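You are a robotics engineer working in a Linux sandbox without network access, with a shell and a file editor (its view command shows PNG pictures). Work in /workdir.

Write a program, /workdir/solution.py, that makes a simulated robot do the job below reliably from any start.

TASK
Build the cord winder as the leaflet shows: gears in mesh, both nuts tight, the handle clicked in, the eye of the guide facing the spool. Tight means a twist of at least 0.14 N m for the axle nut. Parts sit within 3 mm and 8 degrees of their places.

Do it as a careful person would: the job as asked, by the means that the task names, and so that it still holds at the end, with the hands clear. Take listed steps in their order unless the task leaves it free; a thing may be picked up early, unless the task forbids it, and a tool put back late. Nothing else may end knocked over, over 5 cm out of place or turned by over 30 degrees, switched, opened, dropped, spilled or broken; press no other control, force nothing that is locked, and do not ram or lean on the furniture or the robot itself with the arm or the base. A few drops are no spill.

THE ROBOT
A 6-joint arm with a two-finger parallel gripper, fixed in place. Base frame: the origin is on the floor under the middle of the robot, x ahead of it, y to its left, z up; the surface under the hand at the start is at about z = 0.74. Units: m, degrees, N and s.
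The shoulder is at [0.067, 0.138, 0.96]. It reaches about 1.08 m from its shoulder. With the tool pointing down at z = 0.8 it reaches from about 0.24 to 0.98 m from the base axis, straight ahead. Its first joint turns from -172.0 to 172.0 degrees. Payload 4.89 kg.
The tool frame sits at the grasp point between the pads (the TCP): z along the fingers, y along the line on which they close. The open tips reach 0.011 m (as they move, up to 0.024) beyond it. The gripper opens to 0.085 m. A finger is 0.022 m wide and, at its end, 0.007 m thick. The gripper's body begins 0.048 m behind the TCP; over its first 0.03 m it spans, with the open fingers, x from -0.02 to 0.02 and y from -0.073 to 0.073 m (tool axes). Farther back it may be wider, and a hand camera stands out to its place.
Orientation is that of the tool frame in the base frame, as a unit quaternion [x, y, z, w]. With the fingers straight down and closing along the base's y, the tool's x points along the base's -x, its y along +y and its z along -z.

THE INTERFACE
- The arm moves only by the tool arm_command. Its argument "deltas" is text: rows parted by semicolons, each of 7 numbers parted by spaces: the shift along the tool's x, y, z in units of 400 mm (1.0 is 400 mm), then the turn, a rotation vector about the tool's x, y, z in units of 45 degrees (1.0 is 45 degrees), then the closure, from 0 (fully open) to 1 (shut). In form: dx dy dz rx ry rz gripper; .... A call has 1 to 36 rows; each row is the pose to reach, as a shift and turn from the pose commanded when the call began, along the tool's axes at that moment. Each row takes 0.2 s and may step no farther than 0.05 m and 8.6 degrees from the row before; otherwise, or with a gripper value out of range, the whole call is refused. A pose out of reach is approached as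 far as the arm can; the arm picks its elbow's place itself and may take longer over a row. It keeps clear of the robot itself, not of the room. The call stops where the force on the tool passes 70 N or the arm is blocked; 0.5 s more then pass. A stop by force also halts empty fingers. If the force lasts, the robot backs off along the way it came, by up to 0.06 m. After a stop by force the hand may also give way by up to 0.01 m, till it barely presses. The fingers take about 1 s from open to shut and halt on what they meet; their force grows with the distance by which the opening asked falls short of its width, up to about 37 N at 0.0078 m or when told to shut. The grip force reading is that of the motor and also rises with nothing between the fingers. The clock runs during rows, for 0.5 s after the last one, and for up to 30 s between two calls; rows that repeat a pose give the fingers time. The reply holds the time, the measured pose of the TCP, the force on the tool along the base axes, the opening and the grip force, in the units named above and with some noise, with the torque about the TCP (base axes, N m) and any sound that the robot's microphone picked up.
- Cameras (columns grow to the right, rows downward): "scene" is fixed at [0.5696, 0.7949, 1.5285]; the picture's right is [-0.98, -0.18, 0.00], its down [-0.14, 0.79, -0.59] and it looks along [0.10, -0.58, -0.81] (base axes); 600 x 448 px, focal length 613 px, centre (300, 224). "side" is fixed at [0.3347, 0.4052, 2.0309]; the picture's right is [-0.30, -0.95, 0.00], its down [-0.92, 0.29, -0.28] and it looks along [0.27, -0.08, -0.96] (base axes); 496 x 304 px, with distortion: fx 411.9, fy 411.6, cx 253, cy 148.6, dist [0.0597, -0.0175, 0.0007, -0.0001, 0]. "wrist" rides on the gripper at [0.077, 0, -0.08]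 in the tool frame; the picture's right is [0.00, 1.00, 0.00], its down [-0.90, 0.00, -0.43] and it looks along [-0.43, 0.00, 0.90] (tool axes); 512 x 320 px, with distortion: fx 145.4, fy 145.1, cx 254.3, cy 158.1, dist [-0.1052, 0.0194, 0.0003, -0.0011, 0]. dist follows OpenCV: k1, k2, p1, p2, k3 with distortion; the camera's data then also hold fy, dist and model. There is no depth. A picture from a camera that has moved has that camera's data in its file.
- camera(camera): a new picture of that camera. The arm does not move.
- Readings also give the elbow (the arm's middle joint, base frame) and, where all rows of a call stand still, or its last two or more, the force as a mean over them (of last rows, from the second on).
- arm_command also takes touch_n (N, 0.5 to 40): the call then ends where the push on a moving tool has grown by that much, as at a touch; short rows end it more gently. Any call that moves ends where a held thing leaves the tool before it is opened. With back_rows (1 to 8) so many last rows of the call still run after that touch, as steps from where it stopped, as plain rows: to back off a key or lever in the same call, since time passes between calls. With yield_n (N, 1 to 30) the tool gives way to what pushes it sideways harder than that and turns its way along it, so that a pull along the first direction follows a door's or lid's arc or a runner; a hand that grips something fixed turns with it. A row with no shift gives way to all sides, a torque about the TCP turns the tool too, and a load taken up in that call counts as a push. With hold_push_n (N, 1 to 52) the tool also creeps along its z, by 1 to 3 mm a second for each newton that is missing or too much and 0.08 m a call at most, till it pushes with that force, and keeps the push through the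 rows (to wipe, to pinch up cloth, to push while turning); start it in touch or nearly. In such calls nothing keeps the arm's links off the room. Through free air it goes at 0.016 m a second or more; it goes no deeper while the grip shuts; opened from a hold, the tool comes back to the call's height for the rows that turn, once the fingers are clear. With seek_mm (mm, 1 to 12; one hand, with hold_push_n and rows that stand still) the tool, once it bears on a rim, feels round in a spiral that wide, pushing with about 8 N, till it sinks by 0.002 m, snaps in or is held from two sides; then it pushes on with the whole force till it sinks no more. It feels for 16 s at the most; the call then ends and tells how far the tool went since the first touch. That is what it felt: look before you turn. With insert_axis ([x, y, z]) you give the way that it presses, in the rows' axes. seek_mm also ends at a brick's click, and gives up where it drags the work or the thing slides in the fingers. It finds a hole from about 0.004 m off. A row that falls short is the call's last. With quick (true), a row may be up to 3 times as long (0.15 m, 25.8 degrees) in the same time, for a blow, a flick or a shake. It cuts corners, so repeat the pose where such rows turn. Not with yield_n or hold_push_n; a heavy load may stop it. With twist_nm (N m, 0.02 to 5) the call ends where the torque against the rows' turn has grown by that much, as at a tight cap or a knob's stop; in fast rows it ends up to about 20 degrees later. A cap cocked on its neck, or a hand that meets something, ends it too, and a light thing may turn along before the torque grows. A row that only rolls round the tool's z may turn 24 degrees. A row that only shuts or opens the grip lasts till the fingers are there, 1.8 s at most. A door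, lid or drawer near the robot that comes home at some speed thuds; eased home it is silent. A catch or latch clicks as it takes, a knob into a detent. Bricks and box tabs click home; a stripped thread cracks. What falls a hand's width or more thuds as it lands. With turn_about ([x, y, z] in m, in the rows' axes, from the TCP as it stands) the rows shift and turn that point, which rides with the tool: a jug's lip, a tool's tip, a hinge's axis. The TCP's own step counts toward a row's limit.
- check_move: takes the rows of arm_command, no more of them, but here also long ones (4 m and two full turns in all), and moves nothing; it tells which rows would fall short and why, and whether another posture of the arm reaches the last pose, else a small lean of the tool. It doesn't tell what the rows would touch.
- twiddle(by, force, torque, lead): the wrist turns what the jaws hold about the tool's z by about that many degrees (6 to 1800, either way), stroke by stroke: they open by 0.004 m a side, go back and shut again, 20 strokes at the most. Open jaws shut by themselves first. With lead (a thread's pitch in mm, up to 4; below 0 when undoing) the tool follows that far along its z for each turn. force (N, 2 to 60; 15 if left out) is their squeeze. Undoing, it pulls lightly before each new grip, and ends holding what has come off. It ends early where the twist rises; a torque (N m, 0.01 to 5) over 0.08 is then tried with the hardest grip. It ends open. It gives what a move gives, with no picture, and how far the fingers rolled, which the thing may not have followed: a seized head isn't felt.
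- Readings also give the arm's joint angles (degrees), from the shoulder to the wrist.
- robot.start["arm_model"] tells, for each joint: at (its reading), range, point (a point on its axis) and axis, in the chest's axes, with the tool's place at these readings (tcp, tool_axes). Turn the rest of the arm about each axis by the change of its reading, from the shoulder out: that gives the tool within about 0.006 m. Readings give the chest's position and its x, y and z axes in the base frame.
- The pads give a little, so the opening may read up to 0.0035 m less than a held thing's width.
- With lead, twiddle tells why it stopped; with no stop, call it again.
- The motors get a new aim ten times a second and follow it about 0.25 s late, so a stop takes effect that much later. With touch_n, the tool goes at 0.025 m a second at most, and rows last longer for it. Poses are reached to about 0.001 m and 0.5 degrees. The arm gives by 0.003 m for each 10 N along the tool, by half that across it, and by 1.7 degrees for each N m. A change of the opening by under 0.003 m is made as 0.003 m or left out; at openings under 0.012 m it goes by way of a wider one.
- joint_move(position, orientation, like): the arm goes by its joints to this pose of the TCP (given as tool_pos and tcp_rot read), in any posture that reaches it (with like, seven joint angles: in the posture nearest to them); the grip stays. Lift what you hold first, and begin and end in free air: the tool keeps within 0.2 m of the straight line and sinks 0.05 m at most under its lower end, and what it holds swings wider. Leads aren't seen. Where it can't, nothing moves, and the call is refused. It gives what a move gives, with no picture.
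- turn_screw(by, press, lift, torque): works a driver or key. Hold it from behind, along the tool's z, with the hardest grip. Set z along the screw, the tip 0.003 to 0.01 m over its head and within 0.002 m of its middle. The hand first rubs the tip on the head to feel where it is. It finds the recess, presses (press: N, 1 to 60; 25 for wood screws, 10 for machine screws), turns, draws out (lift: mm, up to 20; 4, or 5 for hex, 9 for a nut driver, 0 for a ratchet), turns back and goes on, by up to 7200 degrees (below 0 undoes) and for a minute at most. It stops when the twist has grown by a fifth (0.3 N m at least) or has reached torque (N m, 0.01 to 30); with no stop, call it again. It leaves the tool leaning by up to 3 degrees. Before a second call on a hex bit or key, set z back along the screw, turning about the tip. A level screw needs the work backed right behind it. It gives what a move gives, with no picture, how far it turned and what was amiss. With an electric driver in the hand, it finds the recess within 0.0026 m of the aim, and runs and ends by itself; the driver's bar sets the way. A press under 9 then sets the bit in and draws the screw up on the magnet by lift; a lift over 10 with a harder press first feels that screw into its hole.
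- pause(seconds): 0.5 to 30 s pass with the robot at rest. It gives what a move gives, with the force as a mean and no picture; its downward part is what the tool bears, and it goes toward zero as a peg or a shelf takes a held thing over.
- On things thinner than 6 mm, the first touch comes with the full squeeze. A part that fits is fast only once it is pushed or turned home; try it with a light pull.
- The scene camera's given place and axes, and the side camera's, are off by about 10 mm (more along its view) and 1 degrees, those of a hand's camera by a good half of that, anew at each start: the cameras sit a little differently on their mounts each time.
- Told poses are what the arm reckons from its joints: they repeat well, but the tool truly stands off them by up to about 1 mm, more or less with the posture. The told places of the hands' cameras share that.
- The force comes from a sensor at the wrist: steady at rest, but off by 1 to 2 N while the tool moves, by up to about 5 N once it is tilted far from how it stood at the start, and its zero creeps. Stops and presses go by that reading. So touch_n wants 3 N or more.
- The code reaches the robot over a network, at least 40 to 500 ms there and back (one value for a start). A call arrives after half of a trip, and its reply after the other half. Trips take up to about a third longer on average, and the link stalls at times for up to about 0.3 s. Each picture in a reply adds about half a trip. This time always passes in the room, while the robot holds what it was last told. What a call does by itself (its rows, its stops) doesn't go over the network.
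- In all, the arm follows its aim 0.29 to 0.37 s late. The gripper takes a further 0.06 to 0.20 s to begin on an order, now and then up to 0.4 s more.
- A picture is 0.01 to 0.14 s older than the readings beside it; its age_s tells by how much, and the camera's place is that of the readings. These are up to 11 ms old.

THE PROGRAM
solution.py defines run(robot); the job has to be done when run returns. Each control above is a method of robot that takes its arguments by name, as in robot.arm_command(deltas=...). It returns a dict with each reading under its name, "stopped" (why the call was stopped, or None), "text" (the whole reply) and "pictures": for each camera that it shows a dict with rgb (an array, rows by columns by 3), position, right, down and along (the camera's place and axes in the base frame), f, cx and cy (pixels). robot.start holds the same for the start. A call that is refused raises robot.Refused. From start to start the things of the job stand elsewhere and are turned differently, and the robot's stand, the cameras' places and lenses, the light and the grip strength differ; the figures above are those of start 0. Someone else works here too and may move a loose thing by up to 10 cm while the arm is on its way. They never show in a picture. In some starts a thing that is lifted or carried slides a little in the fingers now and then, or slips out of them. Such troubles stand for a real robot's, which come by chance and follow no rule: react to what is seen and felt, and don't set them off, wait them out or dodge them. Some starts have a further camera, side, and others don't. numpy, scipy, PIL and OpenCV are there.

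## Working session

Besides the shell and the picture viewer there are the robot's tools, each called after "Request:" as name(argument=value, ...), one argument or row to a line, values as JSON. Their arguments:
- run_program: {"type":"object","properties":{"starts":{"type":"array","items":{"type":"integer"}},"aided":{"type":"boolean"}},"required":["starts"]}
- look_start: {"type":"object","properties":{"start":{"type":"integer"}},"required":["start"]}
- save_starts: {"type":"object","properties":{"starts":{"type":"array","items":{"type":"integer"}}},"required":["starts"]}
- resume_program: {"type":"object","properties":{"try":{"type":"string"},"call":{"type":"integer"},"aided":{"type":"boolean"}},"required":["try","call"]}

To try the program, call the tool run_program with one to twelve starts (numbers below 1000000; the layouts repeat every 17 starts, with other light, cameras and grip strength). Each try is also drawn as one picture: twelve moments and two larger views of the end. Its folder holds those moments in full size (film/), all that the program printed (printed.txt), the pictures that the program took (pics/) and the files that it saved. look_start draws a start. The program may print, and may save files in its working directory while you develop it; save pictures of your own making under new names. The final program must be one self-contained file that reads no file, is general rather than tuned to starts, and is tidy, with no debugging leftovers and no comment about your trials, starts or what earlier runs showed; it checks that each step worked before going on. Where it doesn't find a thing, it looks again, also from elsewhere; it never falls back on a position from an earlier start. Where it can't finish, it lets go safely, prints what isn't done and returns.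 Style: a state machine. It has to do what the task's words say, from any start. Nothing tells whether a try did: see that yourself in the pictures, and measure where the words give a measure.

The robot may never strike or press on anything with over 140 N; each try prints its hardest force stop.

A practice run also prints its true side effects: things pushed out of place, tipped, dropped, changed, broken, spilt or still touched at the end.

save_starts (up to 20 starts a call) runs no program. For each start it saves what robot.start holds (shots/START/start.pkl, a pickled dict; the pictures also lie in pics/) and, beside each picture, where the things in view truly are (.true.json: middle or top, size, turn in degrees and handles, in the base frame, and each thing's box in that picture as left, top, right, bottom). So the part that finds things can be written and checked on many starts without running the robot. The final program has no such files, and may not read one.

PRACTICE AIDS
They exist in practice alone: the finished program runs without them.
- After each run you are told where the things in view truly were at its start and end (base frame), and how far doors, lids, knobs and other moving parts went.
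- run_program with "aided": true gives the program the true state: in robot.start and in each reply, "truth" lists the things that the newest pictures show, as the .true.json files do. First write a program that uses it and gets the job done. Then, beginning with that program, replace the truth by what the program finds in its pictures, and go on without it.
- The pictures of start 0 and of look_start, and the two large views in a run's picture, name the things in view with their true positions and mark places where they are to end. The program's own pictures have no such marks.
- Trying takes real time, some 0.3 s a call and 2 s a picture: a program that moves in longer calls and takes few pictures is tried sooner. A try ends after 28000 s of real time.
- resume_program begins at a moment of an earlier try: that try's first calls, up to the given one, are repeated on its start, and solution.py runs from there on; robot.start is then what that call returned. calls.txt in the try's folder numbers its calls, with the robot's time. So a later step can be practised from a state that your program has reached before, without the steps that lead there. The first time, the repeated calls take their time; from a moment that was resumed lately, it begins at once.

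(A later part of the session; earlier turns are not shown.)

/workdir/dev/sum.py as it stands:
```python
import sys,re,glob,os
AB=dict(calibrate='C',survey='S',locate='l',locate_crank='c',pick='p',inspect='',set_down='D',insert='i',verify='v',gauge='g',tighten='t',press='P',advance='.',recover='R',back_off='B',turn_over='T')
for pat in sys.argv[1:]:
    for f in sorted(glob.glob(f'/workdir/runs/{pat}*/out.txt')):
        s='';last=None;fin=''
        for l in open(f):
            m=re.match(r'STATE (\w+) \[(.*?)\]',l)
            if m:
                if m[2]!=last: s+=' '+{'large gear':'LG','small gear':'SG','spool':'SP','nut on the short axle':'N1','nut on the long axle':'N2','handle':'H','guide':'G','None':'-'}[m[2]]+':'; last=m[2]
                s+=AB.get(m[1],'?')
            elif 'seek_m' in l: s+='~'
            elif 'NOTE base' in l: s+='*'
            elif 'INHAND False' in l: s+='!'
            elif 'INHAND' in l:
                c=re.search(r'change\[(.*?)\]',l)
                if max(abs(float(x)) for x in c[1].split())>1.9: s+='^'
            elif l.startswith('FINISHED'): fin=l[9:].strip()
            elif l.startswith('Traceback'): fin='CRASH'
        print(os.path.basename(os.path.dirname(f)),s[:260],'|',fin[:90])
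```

Request:
run_program(
  starts=[68,69,70,71,74,75,77,78,81,82,84,60],
  aided=true,
)

```text
start 68: the program ran to its end; ended at 939 s after 337 calls; force stops 0; side effects: none; picture: runs/014_start68/film.png
truly, at the start (base frame, m): large gear middle [0.738, 0.507, 0.763], turned 1.0 degrees; small gear middle [0.756, 0.281, 0.78], turned 14.0 degrees; cord spool middle [0.756, 0.205, 0.773], turned 84.0 degrees; cord guide middle [0.727, -0.02, 0.781], turned 0.0 degrees; axle nut middle [0.735, 0.355, 0.755], turned 134.0 degrees; axle nut middle [0.701, 0.087, 0.755], turned 119.0 degrees; crank handle middle [0.71, 0.398, 0.757], turned -142.0 degrees
truly, at the end (base frame, m): large gear middle [0.647, 0.298, 0.779], turned -90.0 degrees; small gear middle [0.647, 0.222, 0.796], turned 0.0 degrees; cord spool middle [0.648, 0.222, 0.799], turned 99.0 degrees; cord guide middle [0.648, 0.158, 0.797], turned 90.0 degrees; axle nut middle [0.647, 0.298, 0.8], turned 168.0 degrees; axle nut middle [0.647, 0.221, 0.834], turned 138.0 degrees; crank handle middle [0.647, 0.331, 0.791], turned 96.0 degrees; winder base middle [0.647, 0.25, 0.794], turned -90.0 degrees; winder board middle [0.687, 0.25, 0.751], turned -90.0 degrees; winder leaflet middle [0.956, 0.307, 0.873], turned -103.0 degrees; folded yellow t-shirt middle [0.743, -0.217, 0.771], turned -89.0 degrees; folded yellow t-shirt middle [0.754, -0.224, 0.75], turned -91.0 degrees
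The large gear is in place.
The small gear is in place.
The spool is in place.
The nut on the short axle is in place.
The nut on the long axle is in place.
The handle is in place.
The guide is in place.
The cord winder is built.

start 69: the program ran to its end; ended at 878 s after 347 calls; force stops 0; side effects: none; picture: runs/014_start69/film.png
truly, at the start (base frame, m): large gear middle [0.783, 0.507, 0.763], turned -75.0 degrees; small gear middle [0.813, 0.252, 0.78], turned -106.0 degrees; cord spool middle [0.737, 0.11, 0.773], turned 60.0 degrees; cord guide middle [0.777, 0.03, 0.781], turned 0.0 degrees; axle nut middle [0.635, 0.523, 0.752], turned -163.0 degrees; axle nut middle [0.65, -0.02, 0.751], turned -86.0 degrees; crank handle middle [0.596, 0.592, 0.749], turned -12.0 degrees
truly, at the end (base frame, m): large gear middle [0.697, 0.348, 0.779], turned -93.0 degrees; small gear middle [0.697, 0.271, 0.796], turned -86.0 degrees; cord spool middle [0.696, 0.271, 0.799], turned 76.0 degrees; cord guide middle [0.697, 0.208, 0.797], turned 89.0 degrees; axle nut middle [0.697, 0.348, 0.8], turned 173.0 degrees; axle nut middle [0.697, 0.271, 0.834], turned 23.0 degrees; crank handle middle [0.698, 0.381, 0.791], turned 28.0 degrees; winder base middle [0.697, 0.3, 0.794], turned -90.0 degrees; winder board middle [0.737, 0.3, 0.751], turned -90.0 degrees; winder leaflet middle [0.985, 0.193, 0.873], turned -90.0 degrees; folded yellow t-shirt middle [0.793, -0.167, 0.771], turned -89.0 degrees; folded yellow t-shirt middle [0.804, -0.174, 0.75], turned -91.0 degrees
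truly, parts that move: brown carton right wall turns from 90 (shut) to 0 (open) degrees: 2 at the start, 2 to 2 on the way, 2 at the end; brown carton right bottom flap turns from 90 (shut) to 0 (open) degrees: -0 at the start, -0 to -0 on the way, -0 at the end; brown carton back wall turns from 90 (shut) to 0 (open) degrees: 178 at the start, 178 to 178 on the way, 178 at the end; brown carton back top flap turns from 90 (shut) to 0 (open) degrees: 0 at the start, 0 to 0 on the way, 0 at the end; brown carton back bottom flap turns from 90 (shut) to 0 (open) degrees: 0 at the start, 0 to 0 on the way, 0 at the end; brown carton right top flap turns from 90 (shut) to 0 (open) degrees: -0 at the start, -0 to -0 on the way, -0 at the end
The large gear is in place.
The small gear is in place.
The spool is in place.
The nut on the short axle is in place.
The nut on the long axle is in place.
The handle is in place.
The guide is in place.
The cord winder is built.

start 70: the program ran to its end; ended at 919 s after 341 calls; force stops 0; side effects: none; picture: runs/014_start70/film.png
truly, at the start (base frame, m): large gear middle [0.782, 0.466, 0.763], turned 84.0 degrees; small gear middle [0.647, 0.043, 0.78], turned -4.0 degrees; cord spool middle [0.811, 0.094, 0.773], turned 101.0 degrees; cord guide middle [0.777, -0.07, 0.781], turned 0.0 degrees; axle nut middle [0.667, 0.375, 0.755], turned -90.0 degrees; axle nut middle [0.829, -0.063, 0.755], turned 149.0 degrees; crank handle middle [0.65, 0.427, 0.757], turned 171.0 degrees; winder base middle [0.697, 0.2, 0.794], turned -90.0 degrees; winder board middle [0.737, 0.2, 0.751], turned -90.0 degrees
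truly, at the end (base frame, m): large gear middle [0.697, 0.248, 0.779], turned -91.0 degrees; small gear middle [0.697, 0.171, 0.796], turned 1.0 degrees; cord spool middle [0.697, 0.172, 0.799], turned 101.0 degrees; cord guide middle [0.697, 0.108, 0.797], turned 90.0 degrees; axle nut middle [0.697, 0.248, 0.8], turned -115.0 degrees; axle nut middle [0.697, 0.171, 0.834], turned 170.0 degrees; crank handle middle [0.698, 0.281, 0.791], turned 118.0 degrees; winder base middle [0.697, 0.2, 0.794], turned -90.0 degrees; winder board middle [0.737, 0.2, 0.751], turned -90.0 degrees; winder leaflet middle [0.999, 0.184, 0.873], turned -86.0 degrees; folded yellow t-shirt middle [0.793, -0.267, 0.771], turned -89.0 degrees; folded yellow t-shirt middle [0.804, -0.274, 0.75], turned -91.0 degrees
truly, parts that move: brown carton right top flap turns from 90 (shut) to 0 (open) degrees: -0 at the start, -0 to -0 on the way, -0 at the end
The large gear is in place.
The small gear is in place.
The spool is in place.
The nut on the short axle is in place.
The nut on the long axle is in place.
The handle is in place.
The guide is in place.
The cord winder is built.

start 71: the program ran to its end; ended at 876 s after 338 calls; force stops 0; side effects: none; picture: runs/014_start71/film.png
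truly, at the start (base frame, m): large gear middle [0.778, 0.555, 0.763], turned 10.0 degrees; small gear middle [0.654, 0.13, 0.78], turned -153.0 degrees; cord spool middle [0.794, 0.257, 0.773], turned -164.0 degrees; cord guide middle [0.777, 0.03, 0.781], turned 0.0 degrees; axle nut middle [0.82, 0.366, 0.755], turned 59.0 degrees; axle nut middle [0.704, 0.013, 0.755], turned -56.0 degrees; crank handle middle [0.611, 0.583, 0.749], turned 165.0 degrees; winder base middle [0.697, 0.3, 0.794], turned -90.0 degrees; winder board middle [0.737, 0.3, 0.751], turned -90.0 degrees
truly, at the end (base frame, m): large gear middle [0.697, 0.348, 0.779], turned -90.0 degrees; small gear middle [0.696, 0.271, 0.796], turned -150.0 degrees; cord spool middle [0.696, 0.272, 0.799], turned -163.0 degrees; cord guide middle [0.697, 0.208, 0.797], turned 90.0 degrees; axle nut middle [0.697, 0.348, 0.8], turned 63.0 degrees; axle nut middle [0.697, 0.271, 0.834], turned -27.0 degrees; crank handle middle [0.697, 0.381, 0.791], turned -99.0 degrees; winder base middle [0.697, 0.3, 0.794], turned -90.0 degrees; winder board middle [0.737, 0.3, 0.751], turned -90.0 degrees; winder leaflet middle [1.002, 0.318, 0.873], turned -96.0 degrees; folded yellow t-shirt middle [0.793, -0.167, 0.771], turned -89.0 degrees; folded yellow t-shirt middle [0.804, -0.174, 0.75], turned -91.0 degrees
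truly, parts that move: brown carton right wall turns from 90 (shut) to 0 (open) degrees: 2 at the start, 2 to 2 on the way, 2 at the end; brown carton right bottom flap turns from 90 (shut) to 0 (open) degrees: -0 at the start, -0 to -0 on the way, -0 at the end; brown carton back wall turns from 90 (shut) to 0 (open) degrees: 178 at the start, 178 to 178 on the way, 178 at the end; brown carton back top flap turns from 90 (shut) to 0 (open) degrees: 0 at the start, 0 to 0 on the way, 0 at the end; brown carton right top flap turns from 90 (shut) to 0 (open) degrees: -0 at the start, -0 to -0 on the way, -0 at the end
The large gear is in place.
The small gear is in place.
The spool is in place.
The nut on the short axle is in place.
The nut on the long axle is in place.
The handle is in place.
The guide is in place.
The cord winder is built.

start 74: the program ran to its end; ended at 822 s after 342 calls; force stops 0; side effects: none; picture: runs/014_start74/film.png
truly, at the start (base frame, m): large gear middle [0.733, 0.607, 0.763], turned -149.0 degrees; small gear middle [0.657, 0.113, 0.78], turned -143.0 degrees; cord spool middle [0.747, 0.164, 0.773], turned -160.0 degrees; cord guide middle [0.727, 0.03, 0.781], turned 0.0 degrees; axle nut middle [0.772, 0.293, 0.755], turned -16.0 degrees; axle nut middle [0.77, 0.078, 0.755], turned 131.0 degrees; crank handle middle [0.719, 0.324, 0.757], turned -178.0 degrees
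truly, at the end (base frame, m): large gear middle [0.647, 0.348, 0.779], turned -90.0 degrees; small gear middle [0.647, 0.272, 0.796], turned -120.0 degrees; cord spool middle [0.647, 0.272, 0.799], turned -145.0 degrees; cord guide middle [0.647, 0.208, 0.797], turned 90.0 degrees; axle nut middle [0.647, 0.348, 0.8], turned 14.0 degrees; axle nut middle [0.647, 0.271, 0.834], turned 152.0 degrees; crank handle middle [0.647, 0.381, 0.791], turned 146.0 degrees; winder base middle [0.647, 0.3, 0.794], turned -90.0 degrees; winder board middle [0.687, 0.3, 0.751], turned -90.0 degrees; winder leaflet middle [0.953, 0.389, 0.873], turned -89.0 degrees; folded yellow t-shirt middle [0.743, -0.167, 0.771], turned -89.0 degrees; folded yellow t-shirt middle [0.754, -0.174, 0.75], turned -91.0 degrees
truly, parts that move: brown carton right top flap turns from 90 (shut) to 0 (open) degrees: -0 at the start, -0 to -0 on the way, -0 at the end; brown carton right wall turns from 90 (shut) to 0 (open) degrees: 2 at the start, 2 to 2 on the way, 2 at the end; brown carton back top flap turns from 90 (shut) to 0 (open) degrees: 0 at the start, 0 to 0 on the way, 0 at the end
The large gear is in place.
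The small gear is in place.
The spool is in place.
The nut on the short axle is in place.
The nut on the long axle is in place.
The handle is in place.
The guide is in place.
The cord winder is built.

start 75: the program ran to its end; ended at 1080 s after 404 calls; force stops 0; side effects: none; picture: runs/014_start75/film.png
truly, at the start (base frame, m): large gear middle [0.801, 0.499, 0.763], turned -165.0 degrees; small gear middle [0.874, 0.208, 0.78], turned 94.0 degrees; cord spool middle [0.71, 0.007, 0.773], turned -44.0 degrees; cord guide middle [0.827, 0.03, 0.781], turned 0.0 degrees; axle nut middle [0.879, 0.286, 0.755], turned -40.0 degrees; axle nut middle [0.693, 0.131, 0.755], turned -171.0 degrees; crank handle middle [0.816, 0.299, 0.757], turned 127.0 degrees; winder base middle [0.747, 0.3, 0.794], turned -90.0 degrees; winder board middle [0.787, 0.3, 0.751], turned -90.0 degrees
truly, at the end (base frame, m): large gear middle [0.747, 0.348, 0.779], turned -88.0 degrees; small gear middle [0.747, 0.271, 0.796], turned 111.0 degrees; cord spool middle [0.746, 0.271, 0.799], turned 3.0 degrees; cord guide middle [0.747, 0.208, 0.797], turned 90.0 degrees; axle nut middle [0.747, 0.271, 0.834], turned -57.0 degrees; axle nut middle [0.747, 0.348, 0.8], turned -154.0 degrees; crank handle middle [0.746, 0.381, 0.791], turned 102.0 degrees; winder base middle [0.747, 0.3, 0.794], turned -90.0 degrees; winder board middle [0.787, 0.3, 0.751], turned -90.0 degrees; winder leaflet middle [1.046, 0.361, 0.873], turned -98.0 degrees; folded yellow t-shirt middle [0.843, -0.167, 0.771], turned -89.0 degrees; folded yellow t-shirt middle [0.854, -0.174, 0.75], turned -91.0 degrees
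The large gear slipped out of the fingers.
The large gear is in place.
The small gear is in place.
The spool is in place.
The nut on the short axle is in place.
The nut on the long axle is in place.
The handle is in place.
The guide is in place.
The cord winder is built.

start 77: the program ran to its end; ended at 1235 s after 492 calls; force stops 1, the hardest at 74 N; side effects: none; picture: runs/014_start77/film.png
truly, at the start (base frame, m): large gear middle [0.756, 0.532, 0.763], turned -69.0 degrees; small gear middle [0.639, -0.075, 0.777], turned -98.0 degrees; cord spool middle [0.826, 0.191, 0.773], turned 171.0 degrees; cord guide middle [0.777, -0.02, 0.781], turned 0.0 degrees; axle nut middle [0.742, 0.408, 0.755], turned -116.0 degrees; axle nut middle [0.83, 0.043, 0.755], turned 67.0 degrees; crank handle middle [0.616, 0.476, 0.748], turned -169.0 degrees; winder base middle [0.697, 0.25, 0.794], turned -90.0 degrees; winder board middle [0.737, 0.25, 0.751], turned -90.0 degrees
truly, at the end (base frame, m): large gear middle [0.697, 0.298, 0.779], turned -90.0 degrees; small gear middle [0.698, 0.221, 0.796], turned -32.0 degrees; cord spool middle [0.697, 0.222, 0.799], turned -174.0 degrees; cord guide middle [0.697, 0.158, 0.797], turned 90.0 degrees; axle nut middle [0.697, 0.298, 0.8], turned -115.0 degrees; axle nut middle [0.697, 0.221, 0.834], turned 92.0 degrees; crank handle middle [0.697, 0.331, 0.791], turned -19.0 degrees; winder base middle [0.697, 0.25, 0.794], turned -90.0 degrees; winder board middle [0.737, 0.25, 0.751], turned -90.0 degrees; winder leaflet middle [1.003, 0.334, 0.873], turned -81.0 degrees; folded yellow t-shirt middle [0.793, -0.217, 0.771], turned -89.0 degrees; folded yellow t-shirt middle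 [0.804, -0.224, 0.75], turned -91.0 degrees
truly, parts that move: brown carton right top flap turns from 90 (shut) to 0 (open) degrees: -0 at the start, -0 to -0 on the way, -0 at the end
The large gear is in place.
The small gear slipped out of the fingers.
The small gear is in place.
The spool is in place.
The nut on the short axle is in place.
The nut on the long axle slipped out of the fingers.
The nut on the long axle does not catch the thread, and is turned over.
The nut on the long axle is in place.
The handle is in place.
The guide is in place.
The cord winder is built.

start 78: the program ran to its end; ended at 1031 s after 441 calls; force stops 0; side effects: none; picture: runs/014_start78/film.png
truly, at the start (base frame, m): large gear middle [0.813, 0.545, 0.763], turned 11.0 degrees; small gear middle [0.701, 0.07, 0.78], turned 139.0 degrees; cord spool middle [0.751, -0.051, 0.773], turned -124.0 degrees; cord guide middle [0.827, -0.02, 0.781], turned 0.0 degrees; axle nut middle [0.893, 0.314, 0.751], turned -4.0 degrees; axle nut middle [0.829, 0.169, 0.755], turned -9.0 degrees; crank handle middle [0.868, 0.268, 0.757], turned 155.0 degrees
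truly, at the end (base frame, m): large gear middle [0.748, 0.298, 0.779], turned -90.0 degrees; small gear middle [0.747, 0.221, 0.796], turned 150.0 degrees; cord spool middle [0.747, 0.221, 0.799], turned -109.0 degrees; cord guide middle [0.747, 0.158, 0.797], turned 90.0 degrees; axle nut middle [0.747, 0.298, 0.8], turned -34.0 degrees; axle nut middle [0.747, 0.221, 0.834], turned -9.0 degrees; crank handle middle [0.748, 0.331, 0.791], turned 78.0 degrees; winder base middle [0.747, 0.25, 0.794], turned -90.0 degrees; winder board middle [0.787, 0.25, 0.751], turned -90.0 degrees; winder leaflet middle [1.036, 0.361, 0.873], turned -92.0 degrees; folded yellow t-shirt middle [0.843, -0.217, 0.771], turned -89.0 degrees; folded yellow t-shirt middle [0.854, -0.224, 0.75], turned -91.0 degrees
truly, parts that move: brown carton right wall turns from 90 (shut) to 0 (open) degrees: 2 at the start, 2 to 2 on the way, 2 at the end; brown carton right top flap turns from 90 (shut) to 0 (open) degrees: -0 at the start, -0 to -0 on the way, -0 at the end
The large gear slipped out of the fingers.
The large gear is in place.
The small gear is in place.
The spool is in place.
The nut on the short axle is in place.
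The nut on the long axle is in place.
The handle is in place.
The guide is in place.
The cord winder is built.

start 81: the program ran to its end; ended at 915 s after 338 calls; force stops 0; side effects: none; picture: runs/014_start81/film.png
truly, at the start (base frame, m): large gear middle [0.784, 0.512, 0.763], turned 102.0 degrees; small gear middle [0.658, 0.083, 0.78], turned 95.0 degrees; cord spool middle [0.683, -0.011, 0.773], turned -161.0 degrees; cord guide middle [0.777, -0.02, 0.781], turned 0.0 degrees; axle nut middle [0.77, 0.419, 0.755], turned 8.0 degrees; axle nut middle [0.789, 0.15, 0.755], turned -180.0 degrees; crank handle middle [0.689, 0.448, 0.757], turned 153.0 degrees; winder base middle [0.697, 0.25, 0.794], turned -90.0 degrees; winder board middle [0.737, 0.25, 0.751], turned -90.0 degrees; folded yellow t-shirt middle [0.793, -0.217, 0.771], turned -89.0 degrees
truly, at the end (base frame, m): large gear middle [0.697, 0.298, 0.779], turned -91.0 degrees; small gear middle [0.697, 0.222, 0.796], turned 119.0 degrees; cord spool middle [0.697, 0.221, 0.799], turned -130.0 degrees; cord guide middle [0.697, 0.158, 0.797], turned 90.0 degrees; axle nut middle [0.697, 0.298, 0.8], turned 7.0 degrees; axle nut middle [0.697, 0.221, 0.834], turned -160.0 degrees; crank handle middle [0.697, 0.331, 0.791], turned 146.0 degrees; winder base middle [0.697, 0.25, 0.794], turned -90.0 degrees; winder board middle [0.737, 0.25, 0.751], turned -90.0 degrees; winder leaflet middle [0.99, 0.284, 0.873], turned -92.0 degrees; folded yellow t-shirt middle [0.793, -0.217, 0.771], turned -89.0 degrees; folded yellow t-shirt middle [0.804, -0.224, 0.75], turned -91.0 degrees
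The large gear is in place.
The small gear is in place.
The spool is in place.
The nut on the short axle is in place.
The nut on the long axle is in place.
The handle is in place.
The guide is in place.
The cord winder is built.

start 82: the program ran to its end; ended at 893 s after 339 calls; force stops 0; side effects: none; picture: runs/014_start82/film.png
truly, at the start (base frame, m): large gear middle [0.843, 0.395, 0.763], turned 99.0 degrees; small gear middle [0.68, 0.006, 0.778], turned -111.0 degrees; cord spool middle [0.792, 0.025, 0.773], turned -23.0 degrees; cord guide middle [0.827, -0.07, 0.781], turned 0.0 degrees; axle nut middle [0.857, 0.288, 0.755], turned 74.0 degrees; axle nut middle [0.759, -0.114, 0.753], turned -60.0 degrees; crank handle middle [0.727, 0.475, 0.774], turned -90.0 degrees
truly, at the end (base frame, m): large gear middle [0.748, 0.248, 0.779], turned -90.0 degrees; small gear middle [0.747, 0.171, 0.796], turned -120.0 degrees; cord spool middle [0.747, 0.171, 0.799], turned -8.0 degrees; cord guide middle [0.747, 0.108, 0.797], turned 90.0 degrees; axle nut middle [0.747, 0.171, 0.834], turned 63.0 degrees; axle nut middle [0.747, 0.248, 0.8], turned 26.0 degrees; crank handle middle [0.748, 0.281, 0.791], turned -30.0 degrees; winder base middle [0.747, 0.2, 0.794], turned -90.0 degrees; winder board middle [0.787, 0.2, 0.751], turned -90.0 degrees; winder leaflet middle [1.048, 0.17, 0.873], turned -86.0 degrees; folded yellow t-shirt middle [0.843, -0.267, 0.771], turned -89.0 degrees; folded yellow t-shirt middle [0.854, -0.274, 0.75], turned -91.0 degrees
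truly, parts that move: brown carton right top flap turns from 90 (shut) to 0 (open) degrees: -0 at the start, -0 to -0 on the way, -0 at the end; brown carton right wall turns from 90 (shut) to 0 (open) degrees: 2 at the start, 2 to 2 on the way, 2 at the end
The large gear is in place.
The small gear is in place.
The spool is in place.
The nut on the short axle is in place.
The nut on the long axle is in place.
The handle is in place.
The guide is in place.
The cord winder is built.

start 84: the program ran to its end; ended at 920 s after 364 calls; force stops 0; side effects: none; picture: runs/014_start84/film.png
truly, at the start (base frame, m): large gear middle [0.734, 0.411, 0.763], turned -2.0 degrees; small gear middle [0.772, 0.06, 0.78], turned -46.0 degrees; cord spool middle [0.745, 0.253, 0.773], turned -150.0 degrees; cord guide middle [0.727, -0.07, 0.781], turned 0.0 degrees; axle nut middle [0.736, 0.517, 0.752], turned -78.0 degrees; axle nut middle [0.655, 0.005, 0.755], turned 80.0 degrees; crank handle middle [0.592, 0.552, 0.748], turned -93.0 degrees; winder base middle [0.647, 0.2, 0.794], turned -90.0 degrees; winder board middle [0.687, 0.2, 0.751], turned -90.0 degrees; folded yellow t-shirt middle [0.743, -0.267, 0.771], turned -89.0 degrees; folded yellow t-shirt middle [0.754, -0.274, 0.75], turned -91.0 degrees
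truly, at the end (base frame, m): large gear middle [0.647, 0.248, 0.779], turned -90.0 degrees; small gear middle [0.647, 0.172, 0.796], turned -29.0 degrees; cord spool middle [0.647, 0.172, 0.799], turned -165.0 degrees; cord guide middle [0.647, 0.108, 0.797], turned 90.0 degrees; axle nut middle [0.647, 0.171, 0.834], turned -138.0 degrees; axle nut middle [0.647, 0.248, 0.8], turned 131.0 degrees; crank handle middle [0.647, 0.281, 0.791], turned -71.0 degrees; winder base middle [0.647, 0.2, 0.794], turned -90.0 degrees; winder board middle [0.687, 0.2, 0.751], turned -90.0 degrees; winder leaflet middle [0.962, 0.235, 0.873], turned -89.0 degrees; folded yellow t-shirt middle [0.743, -0.267, 0.771], turned -89.0 degrees; folded yellow t-shirt middle [0.754, -0.274, 0.75], turned -91.0 degrees
truly, parts that move: brown carton right top flap turns from 90 (shut) to 0 (open) degrees: -0 at the start, -0 to -0 on the way, -0 at the end; brown carton back top flap turns from 90 (shut) to 0 (open) degrees: 0 at the start, 0 to 0 on the way, 0 at the end; brown carton right wall turns from 90 (shut) to 0 (open) degrees: 2 at the start, 2 to 2 on the way, 2 at the end; brown carton right bottom flap turns from 90 (shut) to 0 (open) degrees: -0 at the start, -0 to -0 on the way, -0 at the end; brown carton back wall turns from 90 (shut) to 0 (open) degrees: 178 at the start, 178 to 178 on the way, 178 at the end; brown carton back bottom flap turns from 90 (shut) to 0 (open) degrees: 0 at the start, 0 to 0 on the way, 0 at the end
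The large gear is in place.
The small gear is in place.
The spool is in place.
The nut on the short axle is in place.
The nut on the long axle is in place.
The handle is in place.
The guide is in place.
The cord winder is built.

start 60: the program ran to its end; ended at 921 s after 358 calls; force stops 0; side effects: none; picture: runs/014_start60/film.png
truly, at the start (base frame, m): large gear middle [0.756, 0.532, 0.763], turned -69.0 degrees; small gear middle [0.639, -0.075, 0.777], turned -98.0 degrees; cord spool middle [0.826, 0.191, 0.773], turned 171.0 degrees; cord guide middle [0.777, -0.02, 0.781], turned 0.0 degrees; axle nut middle [0.742, 0.408, 0.755], turned -116.0 degrees; axle nut middle [0.83, 0.043, 0.755], turned 67.0 degrees; crank handle middle [0.616, 0.476, 0.748], turned -169.0 degrees; winder base middle [0.697, 0.25, 0.794], turned -90.0 degrees; winder board middle [0.737, 0.25, 0.751], turned -90.0 degrees
truly, at the end (base frame, m): large gear middle [0.698, 0.298, 0.779], turned -91.0 degrees; small gear middle [0.697, 0.222, 0.796], turned -1.0 degrees; cord spool middle [0.697, 0.222, 0.799], turned -174.0 degrees; cord guide middle [0.697, 0.158, 0.797], turned 90.0 degrees; axle nut middle [0.697, 0.298, 0.8], turned -116.0 degrees; axle nut middle [0.697, 0.221, 0.834], turned 92.0 degrees; crank handle middle [0.698, 0.331, 0.791], turned 4.0 degrees; winder base middle [0.697, 0.25, 0.794], turned -90.0 degrees; winder board middle [0.737, 0.25, 0.751], turned -90.0 degrees; winder leaflet middle [1.003, 0.334, 0.873], turned -81.0 degrees; folded yellow t-shirt middle [0.793, -0.217, 0.771], turned -89.0 degrees; folded yellow t-shirt middle [0.804, -0.224, 0.75], turned -91.0 degrees
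truly, parts that move: brown carton right top flap turns from 90 (shut) to 0 (open) degrees: -0 at the start, -0 to -0 on the way, -0 at the end; brown carton right wall turns from 90 (shut) to 0 (open) degrees: 2 at the start, 2 to 2 on the way, 2 at the end; brown carton right bottom flap turns from 90 (shut) to 0 (open) degrees: -0 at the start, -0 to -0 on the way, -0 at the end
The large gear is in place.
The small gear is in place.
The spool is in place.
The nut on the short axle is in place.
The nut on the long axle slipped out of the fingers.
The nut on the long axle is in place.
The handle is in place.
The guide is in place.
The cord winder is built.
```

```bash
cd /workdir; python dev/sum.py 014; grep -n -E "stopped" runs/014_start77/out.txt | grep -v -E "as was asked|rose to the torque|sank and bears" | cut -c1-330; grep -h "heard" runs/014*/out.txt | sed 's/.*heard/heard/' | cut -c1-60 | sort | uniq -c
```

```text
014_start60  LG:Clpivg. SG:lpivg. SP:lpi~vg. N1:lpivgtg. N2:lpRlpivgtg. H:lclpivgPg. G:lpivg. | [] t 921.0 cpu 45 MB 197
014_start68  LG:Clpivg. SG:lpivg. SP:lpivg. N1:lpivgtg. N2:lpivgtg. H:lclpivgPg. G:lpivg. | [] t 939.0 cpu 36 MB 194
014_start69  LG:Clpivg. SG:lp^ivg. SP:lpi~vg. N1:lpivgtg. N2:lpivgtg. H:lclpi~vgPg. G:lpivg. | [] t 878.2 cpu 39 MB 194
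014_start70  LG:Clpivg. SG:lpivg. SP:lpivg. N1:lpivgtg. N2:lpivgtg. H:lclpivgPg. G:lpivg. | [] t 918.8 cpu 39 MB 193
014_start71  LG:Clpivg. SG:lpivg. SP:lpivg. N1:lpivgtg. N2:lpivgtg. H:lclpivgPg. G:lpivg. | [] t 875.9 cpu 39 MB 196
014_start74  LG:Clpivg. SG:lpivg. SP:lpivg. N1:lpivgtg. N2:lpivgtg. H:lclpi~vgPg. G:lpivg. | [] t 821.8 cpu 35 MB 195
014_start75  LG:ClpiRllpi^vg. SG:lpivg. SP:lpivg. N1:lpivgtg. N2:lpivgtg. H:lclpDlclpi^~vgPg. G:lpivg. | [] t 1079.7 cpu 45 MB 189
014_start77  LG:Clplpivg. SG:lpiRvg. SP:lpivg. N1:lpivgtg. N2:lpiRlSlpivgtTpDlpivgtg. H:lclSlpivgPg. G:lpivg. | [] t 1234.9 cpu 73 MB 194
014_start78  LG:CSSlpiRllpivg. SG:lpivg. SP:lpivg. N1:lpivgtg. N2:lpivgtg. H:lclpDlclpivgPg. G:lpivg. | [] t 1031.4 cpu 67 MB 194
014_start81  LG:Clpivg. SG:lpivg. SP:lpivg. N1:lpivgtg. N2:lpivgtg. H:lclpivgPg. G:lpivg. | [] t 915.3 cpu 37 MB 196
014_start82  LG:Clpivg. SG:lpivg. SP:lpivg. N1:lpi~vgtg. N2:lpivgtg. H:lclpivgPg. G:lpivg. | [] t 892.8 cpu 35 MB 189
014_start84  LG:Clpivg. SG:lpivg. SP:lpivg. N1:lSlpivgtg. N2:lpivgtg. H:lclpivgPg. G:lpivg. | [] t 919.9 cpu 42 MB 199
31:   #44 t79 arm_ deltas=7 touch_=8 p[-282.1   60.7   34.5] tilt0 roll7 F[ 0.   0.1 -0.5] w25.9 g0 stops so far: 1, the hardest at 74 N / stopped in row 5: the force on the tool passed its limit at 74 N (the readings are from after the stop); the commanded pose is now the measured one
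97:   #108 t173 arm_ deltas=24 touch_=5 p[28.5 -0.1 98.3] tilt0 roll6 F[-0.4 -0.5  0.7] w0.0 g24 stops so far: 1, the hardest at 74 N / stopped in row 14: the held thing left the tool; the commanded pose is now the measured one
230:   #228 t517 arm_ deltas=4 p[207.2 136.  126.3] tilt9 roll72 F[ 0.3 -0.7 -0.1] w0.0 g14 heard: thud / stops so far: 1, the hardest at 74 N / stopped in row 4: the held thing left the tool; the commanded pose is now the measured one
      9 heard: snap
      2 heard: snap / stopped in row 3: it sank and bears again, or 
      1 heard: snap / stops so far: 1, the hardest at 74 N
      1 heard: thud / stopped in row 3: the held thing left the tool
      1 heard: thud / stops so far: 1, the hardest at 74 N / stopped
```

```bash
cd /workdir; ls; wc -l src/*.py; cat dev/build.sh; cat dev/wrap.py
```

```text
__pycache__
dev
pics
runs
shots
solution.py
src
src_v1
src_v2
start0
   95 src/a_head.py
  201 src/b_solids.py
  102 src/c_models.py
   45 src/c_z_hand.py
   81 src/d_view.py
  192 src/e_fit.py
  196 src/f_bench.py
  124 src/g_arm.py
  190 src/h_plan.py
  439 src/i_job.py
 1665 total
#!/bin/bash
cd /workdir; cat src/*.py > solution.py; [ "$1" = final ] || cat dev/wrap.py >> solution.py; python -m py_compile solution.py && wc -l solution.py


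# ================= development wrapper =================
import pickle, time, traceback, re
_out = open("out.txt", "w", buffering=1)
_pics = open("pics.pkl", "wb")
_KD = {'large gear': LARGE_GEAR, 'small gear': SMALL_GEAR, 'cord spool': SPOOL, 'axle nut': NUT, 'crank handle': HANDLE, 'cord guide': GUIDE}
np.set_printoptions(precision=1, suppress=True, linewidth=200)
_FLIP = False
def _log(*a): print(*a, file=_out)
class _Robot:
    def __init__(s, r):
        s.r, s.Refused, s.start, s.n, s.t, s.truth, s.npic, s.J = r, r.Refused, r.start, 0, 0.0, [], 0, None
    def __getattr__(s, name):
        def call(**k):
            rep = getattr(s.r, name)(**k); s.n += 1
            if rep.get('truth'): s.truth = rep['truth']
            if name in ('camera', 'pause'):
                return rep
            s.t = rep.get('time', s.t)
            kk = {a: (len(b.split(';')) if a == 'deltas' else np.round(b, 2).tolist()) for a, b in k.items()}
            if 'tool_pos' in rep:
                p = np.array(rep['tool_pos']); J = s.J
                P = Pose(p, Rotation.from_quat(rep['tcp_rot']).as_matrix())
                if J and J.bench: p = J.bench.base.local(p + J.arm.offset)
                known = ('time', 'tool_pos', 'tcp_rot', 'force', 'torque', 'gripper_width', 'finger_force', 'joint', 'elbow', 'chest', 'mean')
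                extra = ' / '.join(l for l in rep['text'].split('\n') if l.strip() and not l.startswith(known))
                _log(f"   #{s.n} t{s.t:.0f} {name[:4]} {' '.join(f'{a[:6]}={b}' for a, b in kk.items())} p{p * 1e3} tilt{180 - P.tilt:.0f} roll{roll_of(P):.0f} F{np.array(rep['force'])} w{rep['gripper_width'] * 1e3:.1f} g{rep['finger_force']:.0f} {extra[:260]}")
            return rep
        return call
def _err(J, R, part, pose):
    k = part.kind; T = [t for t in R.truth if _KD.get(t['name']) is k]
    if pose is None: return 'None'
    c = pose((k.shape.points.min(0) + k.shape.points.max(0)) / 2)
    txt = f"at{J.bench.base.local(pose.p) * 1e3} tilt{pose.tilt:.0f}"
    if T:
        t = min(T, key=lambda t: np.linalg.norm(t['centre'] - c)); txt += f" err{(c - t['centre']) @ J.bench.base.R * 1e3} ttilt{t.get('tilt', 0)}"
    return txt
def _pp(p): return None if p is None else (p.p, p.R)
def run(robot):
    cv2.setNumThreads(1)
    R = _Robot(robot); J = Builder(R); R.J = J; cur = ['']
    def wrap_state(name):
        f = getattr(J, name)
        def g():
            part = J.part; t0 = time.process_time(); cur[0] = name
            _log(f"STATE {name} [{part and part.name}] call {R.n} t{R.t:.0f} pic {R.npic}")
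            try: return f()
            finally:
                if part and J.bench: _log(f"  END {name} cpu{time.process_time() - t0:.1f} {_err(J, R, part, part.pose)}")
                if name in ('survey', 'calibrate') and J.bench:
                    for p in J.parts:
                        if not p.done: _log('      ', p.name, _err(J, R, p, p.pose))
        setattr(J, name, g)
    for n in 'calibrate survey locate pick set_down insert verify tighten press advance recover inspect gauge back_off locate_crank turn_over'.split():
        if hasattr(J, n): wrap_state(n)
    ph = J.photograph
    def photo():
        v = ph(); R.npic += 1
        pickle.dump(dict(state=cur[0], part=J.part and J.part.name, picture=v.picture, tool=_pp(v.tool), opening=v.opening, truth=R.truth, mount=_pp(J.mount), cast=J.cast,
                         base=_pp(J.bench and J.bench.board), moved=_pp(J.bench and J.bench.base), parts=[(_pp(p.pose), p.done, p.seat) for p in J.parts], grasp=J.grasp and (_pp(J.grasp.tool), J.grasp.width, J.grasp.opening), call=R.n), _pics); _pics.flush()
        return v
    J.photograph = photo
    mg = J.measure_grasp
    def meas(room):
        g0 = J.grasp.tool; r = mg(room); a, b = J.arm.measured @ g0.inverse(), J.arm.measured @ J.grasp.tool.inverse()
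        _log(f"  INHAND {r} change{(b.p - a.p) @ J.bench.base.R * 1e3} {a.gap(b)[1]:.1f}deg before: {_err(J, R, J.part, a)} after: {_err(J, R, J.part, b)}")
        return r
    J.measure_grasp = meas
    tb = Bench.track_base
    def track(b, views, span=0):
        old = b.base; r = tb(b, views, span)
        if b.base is not old or not r: _log(f"  NOTE base seen={r} now{b.board.local(b.base.p) * 1e3} {heading(b.base.R[:, 0] @ b.board.R):.2f}", [(t['centre'], t['yaw']) for t in R.truth if t['name'] == 'winder base'])
        return r
    Bench.track_base = track
    if _FLIP:
        for p in J.parts[3:5]: p.top = -Z
    try: J.run()
    except Exception:
        _log(traceback.format_exc()); raise
    _log('FINISHED', [p.name for p in J.parts if not p.done], 't', R.t, 'cpu', round(time.process_time()), 'MB', __import__('resource').getrusage(0).ru_maxrss // 1024)
```

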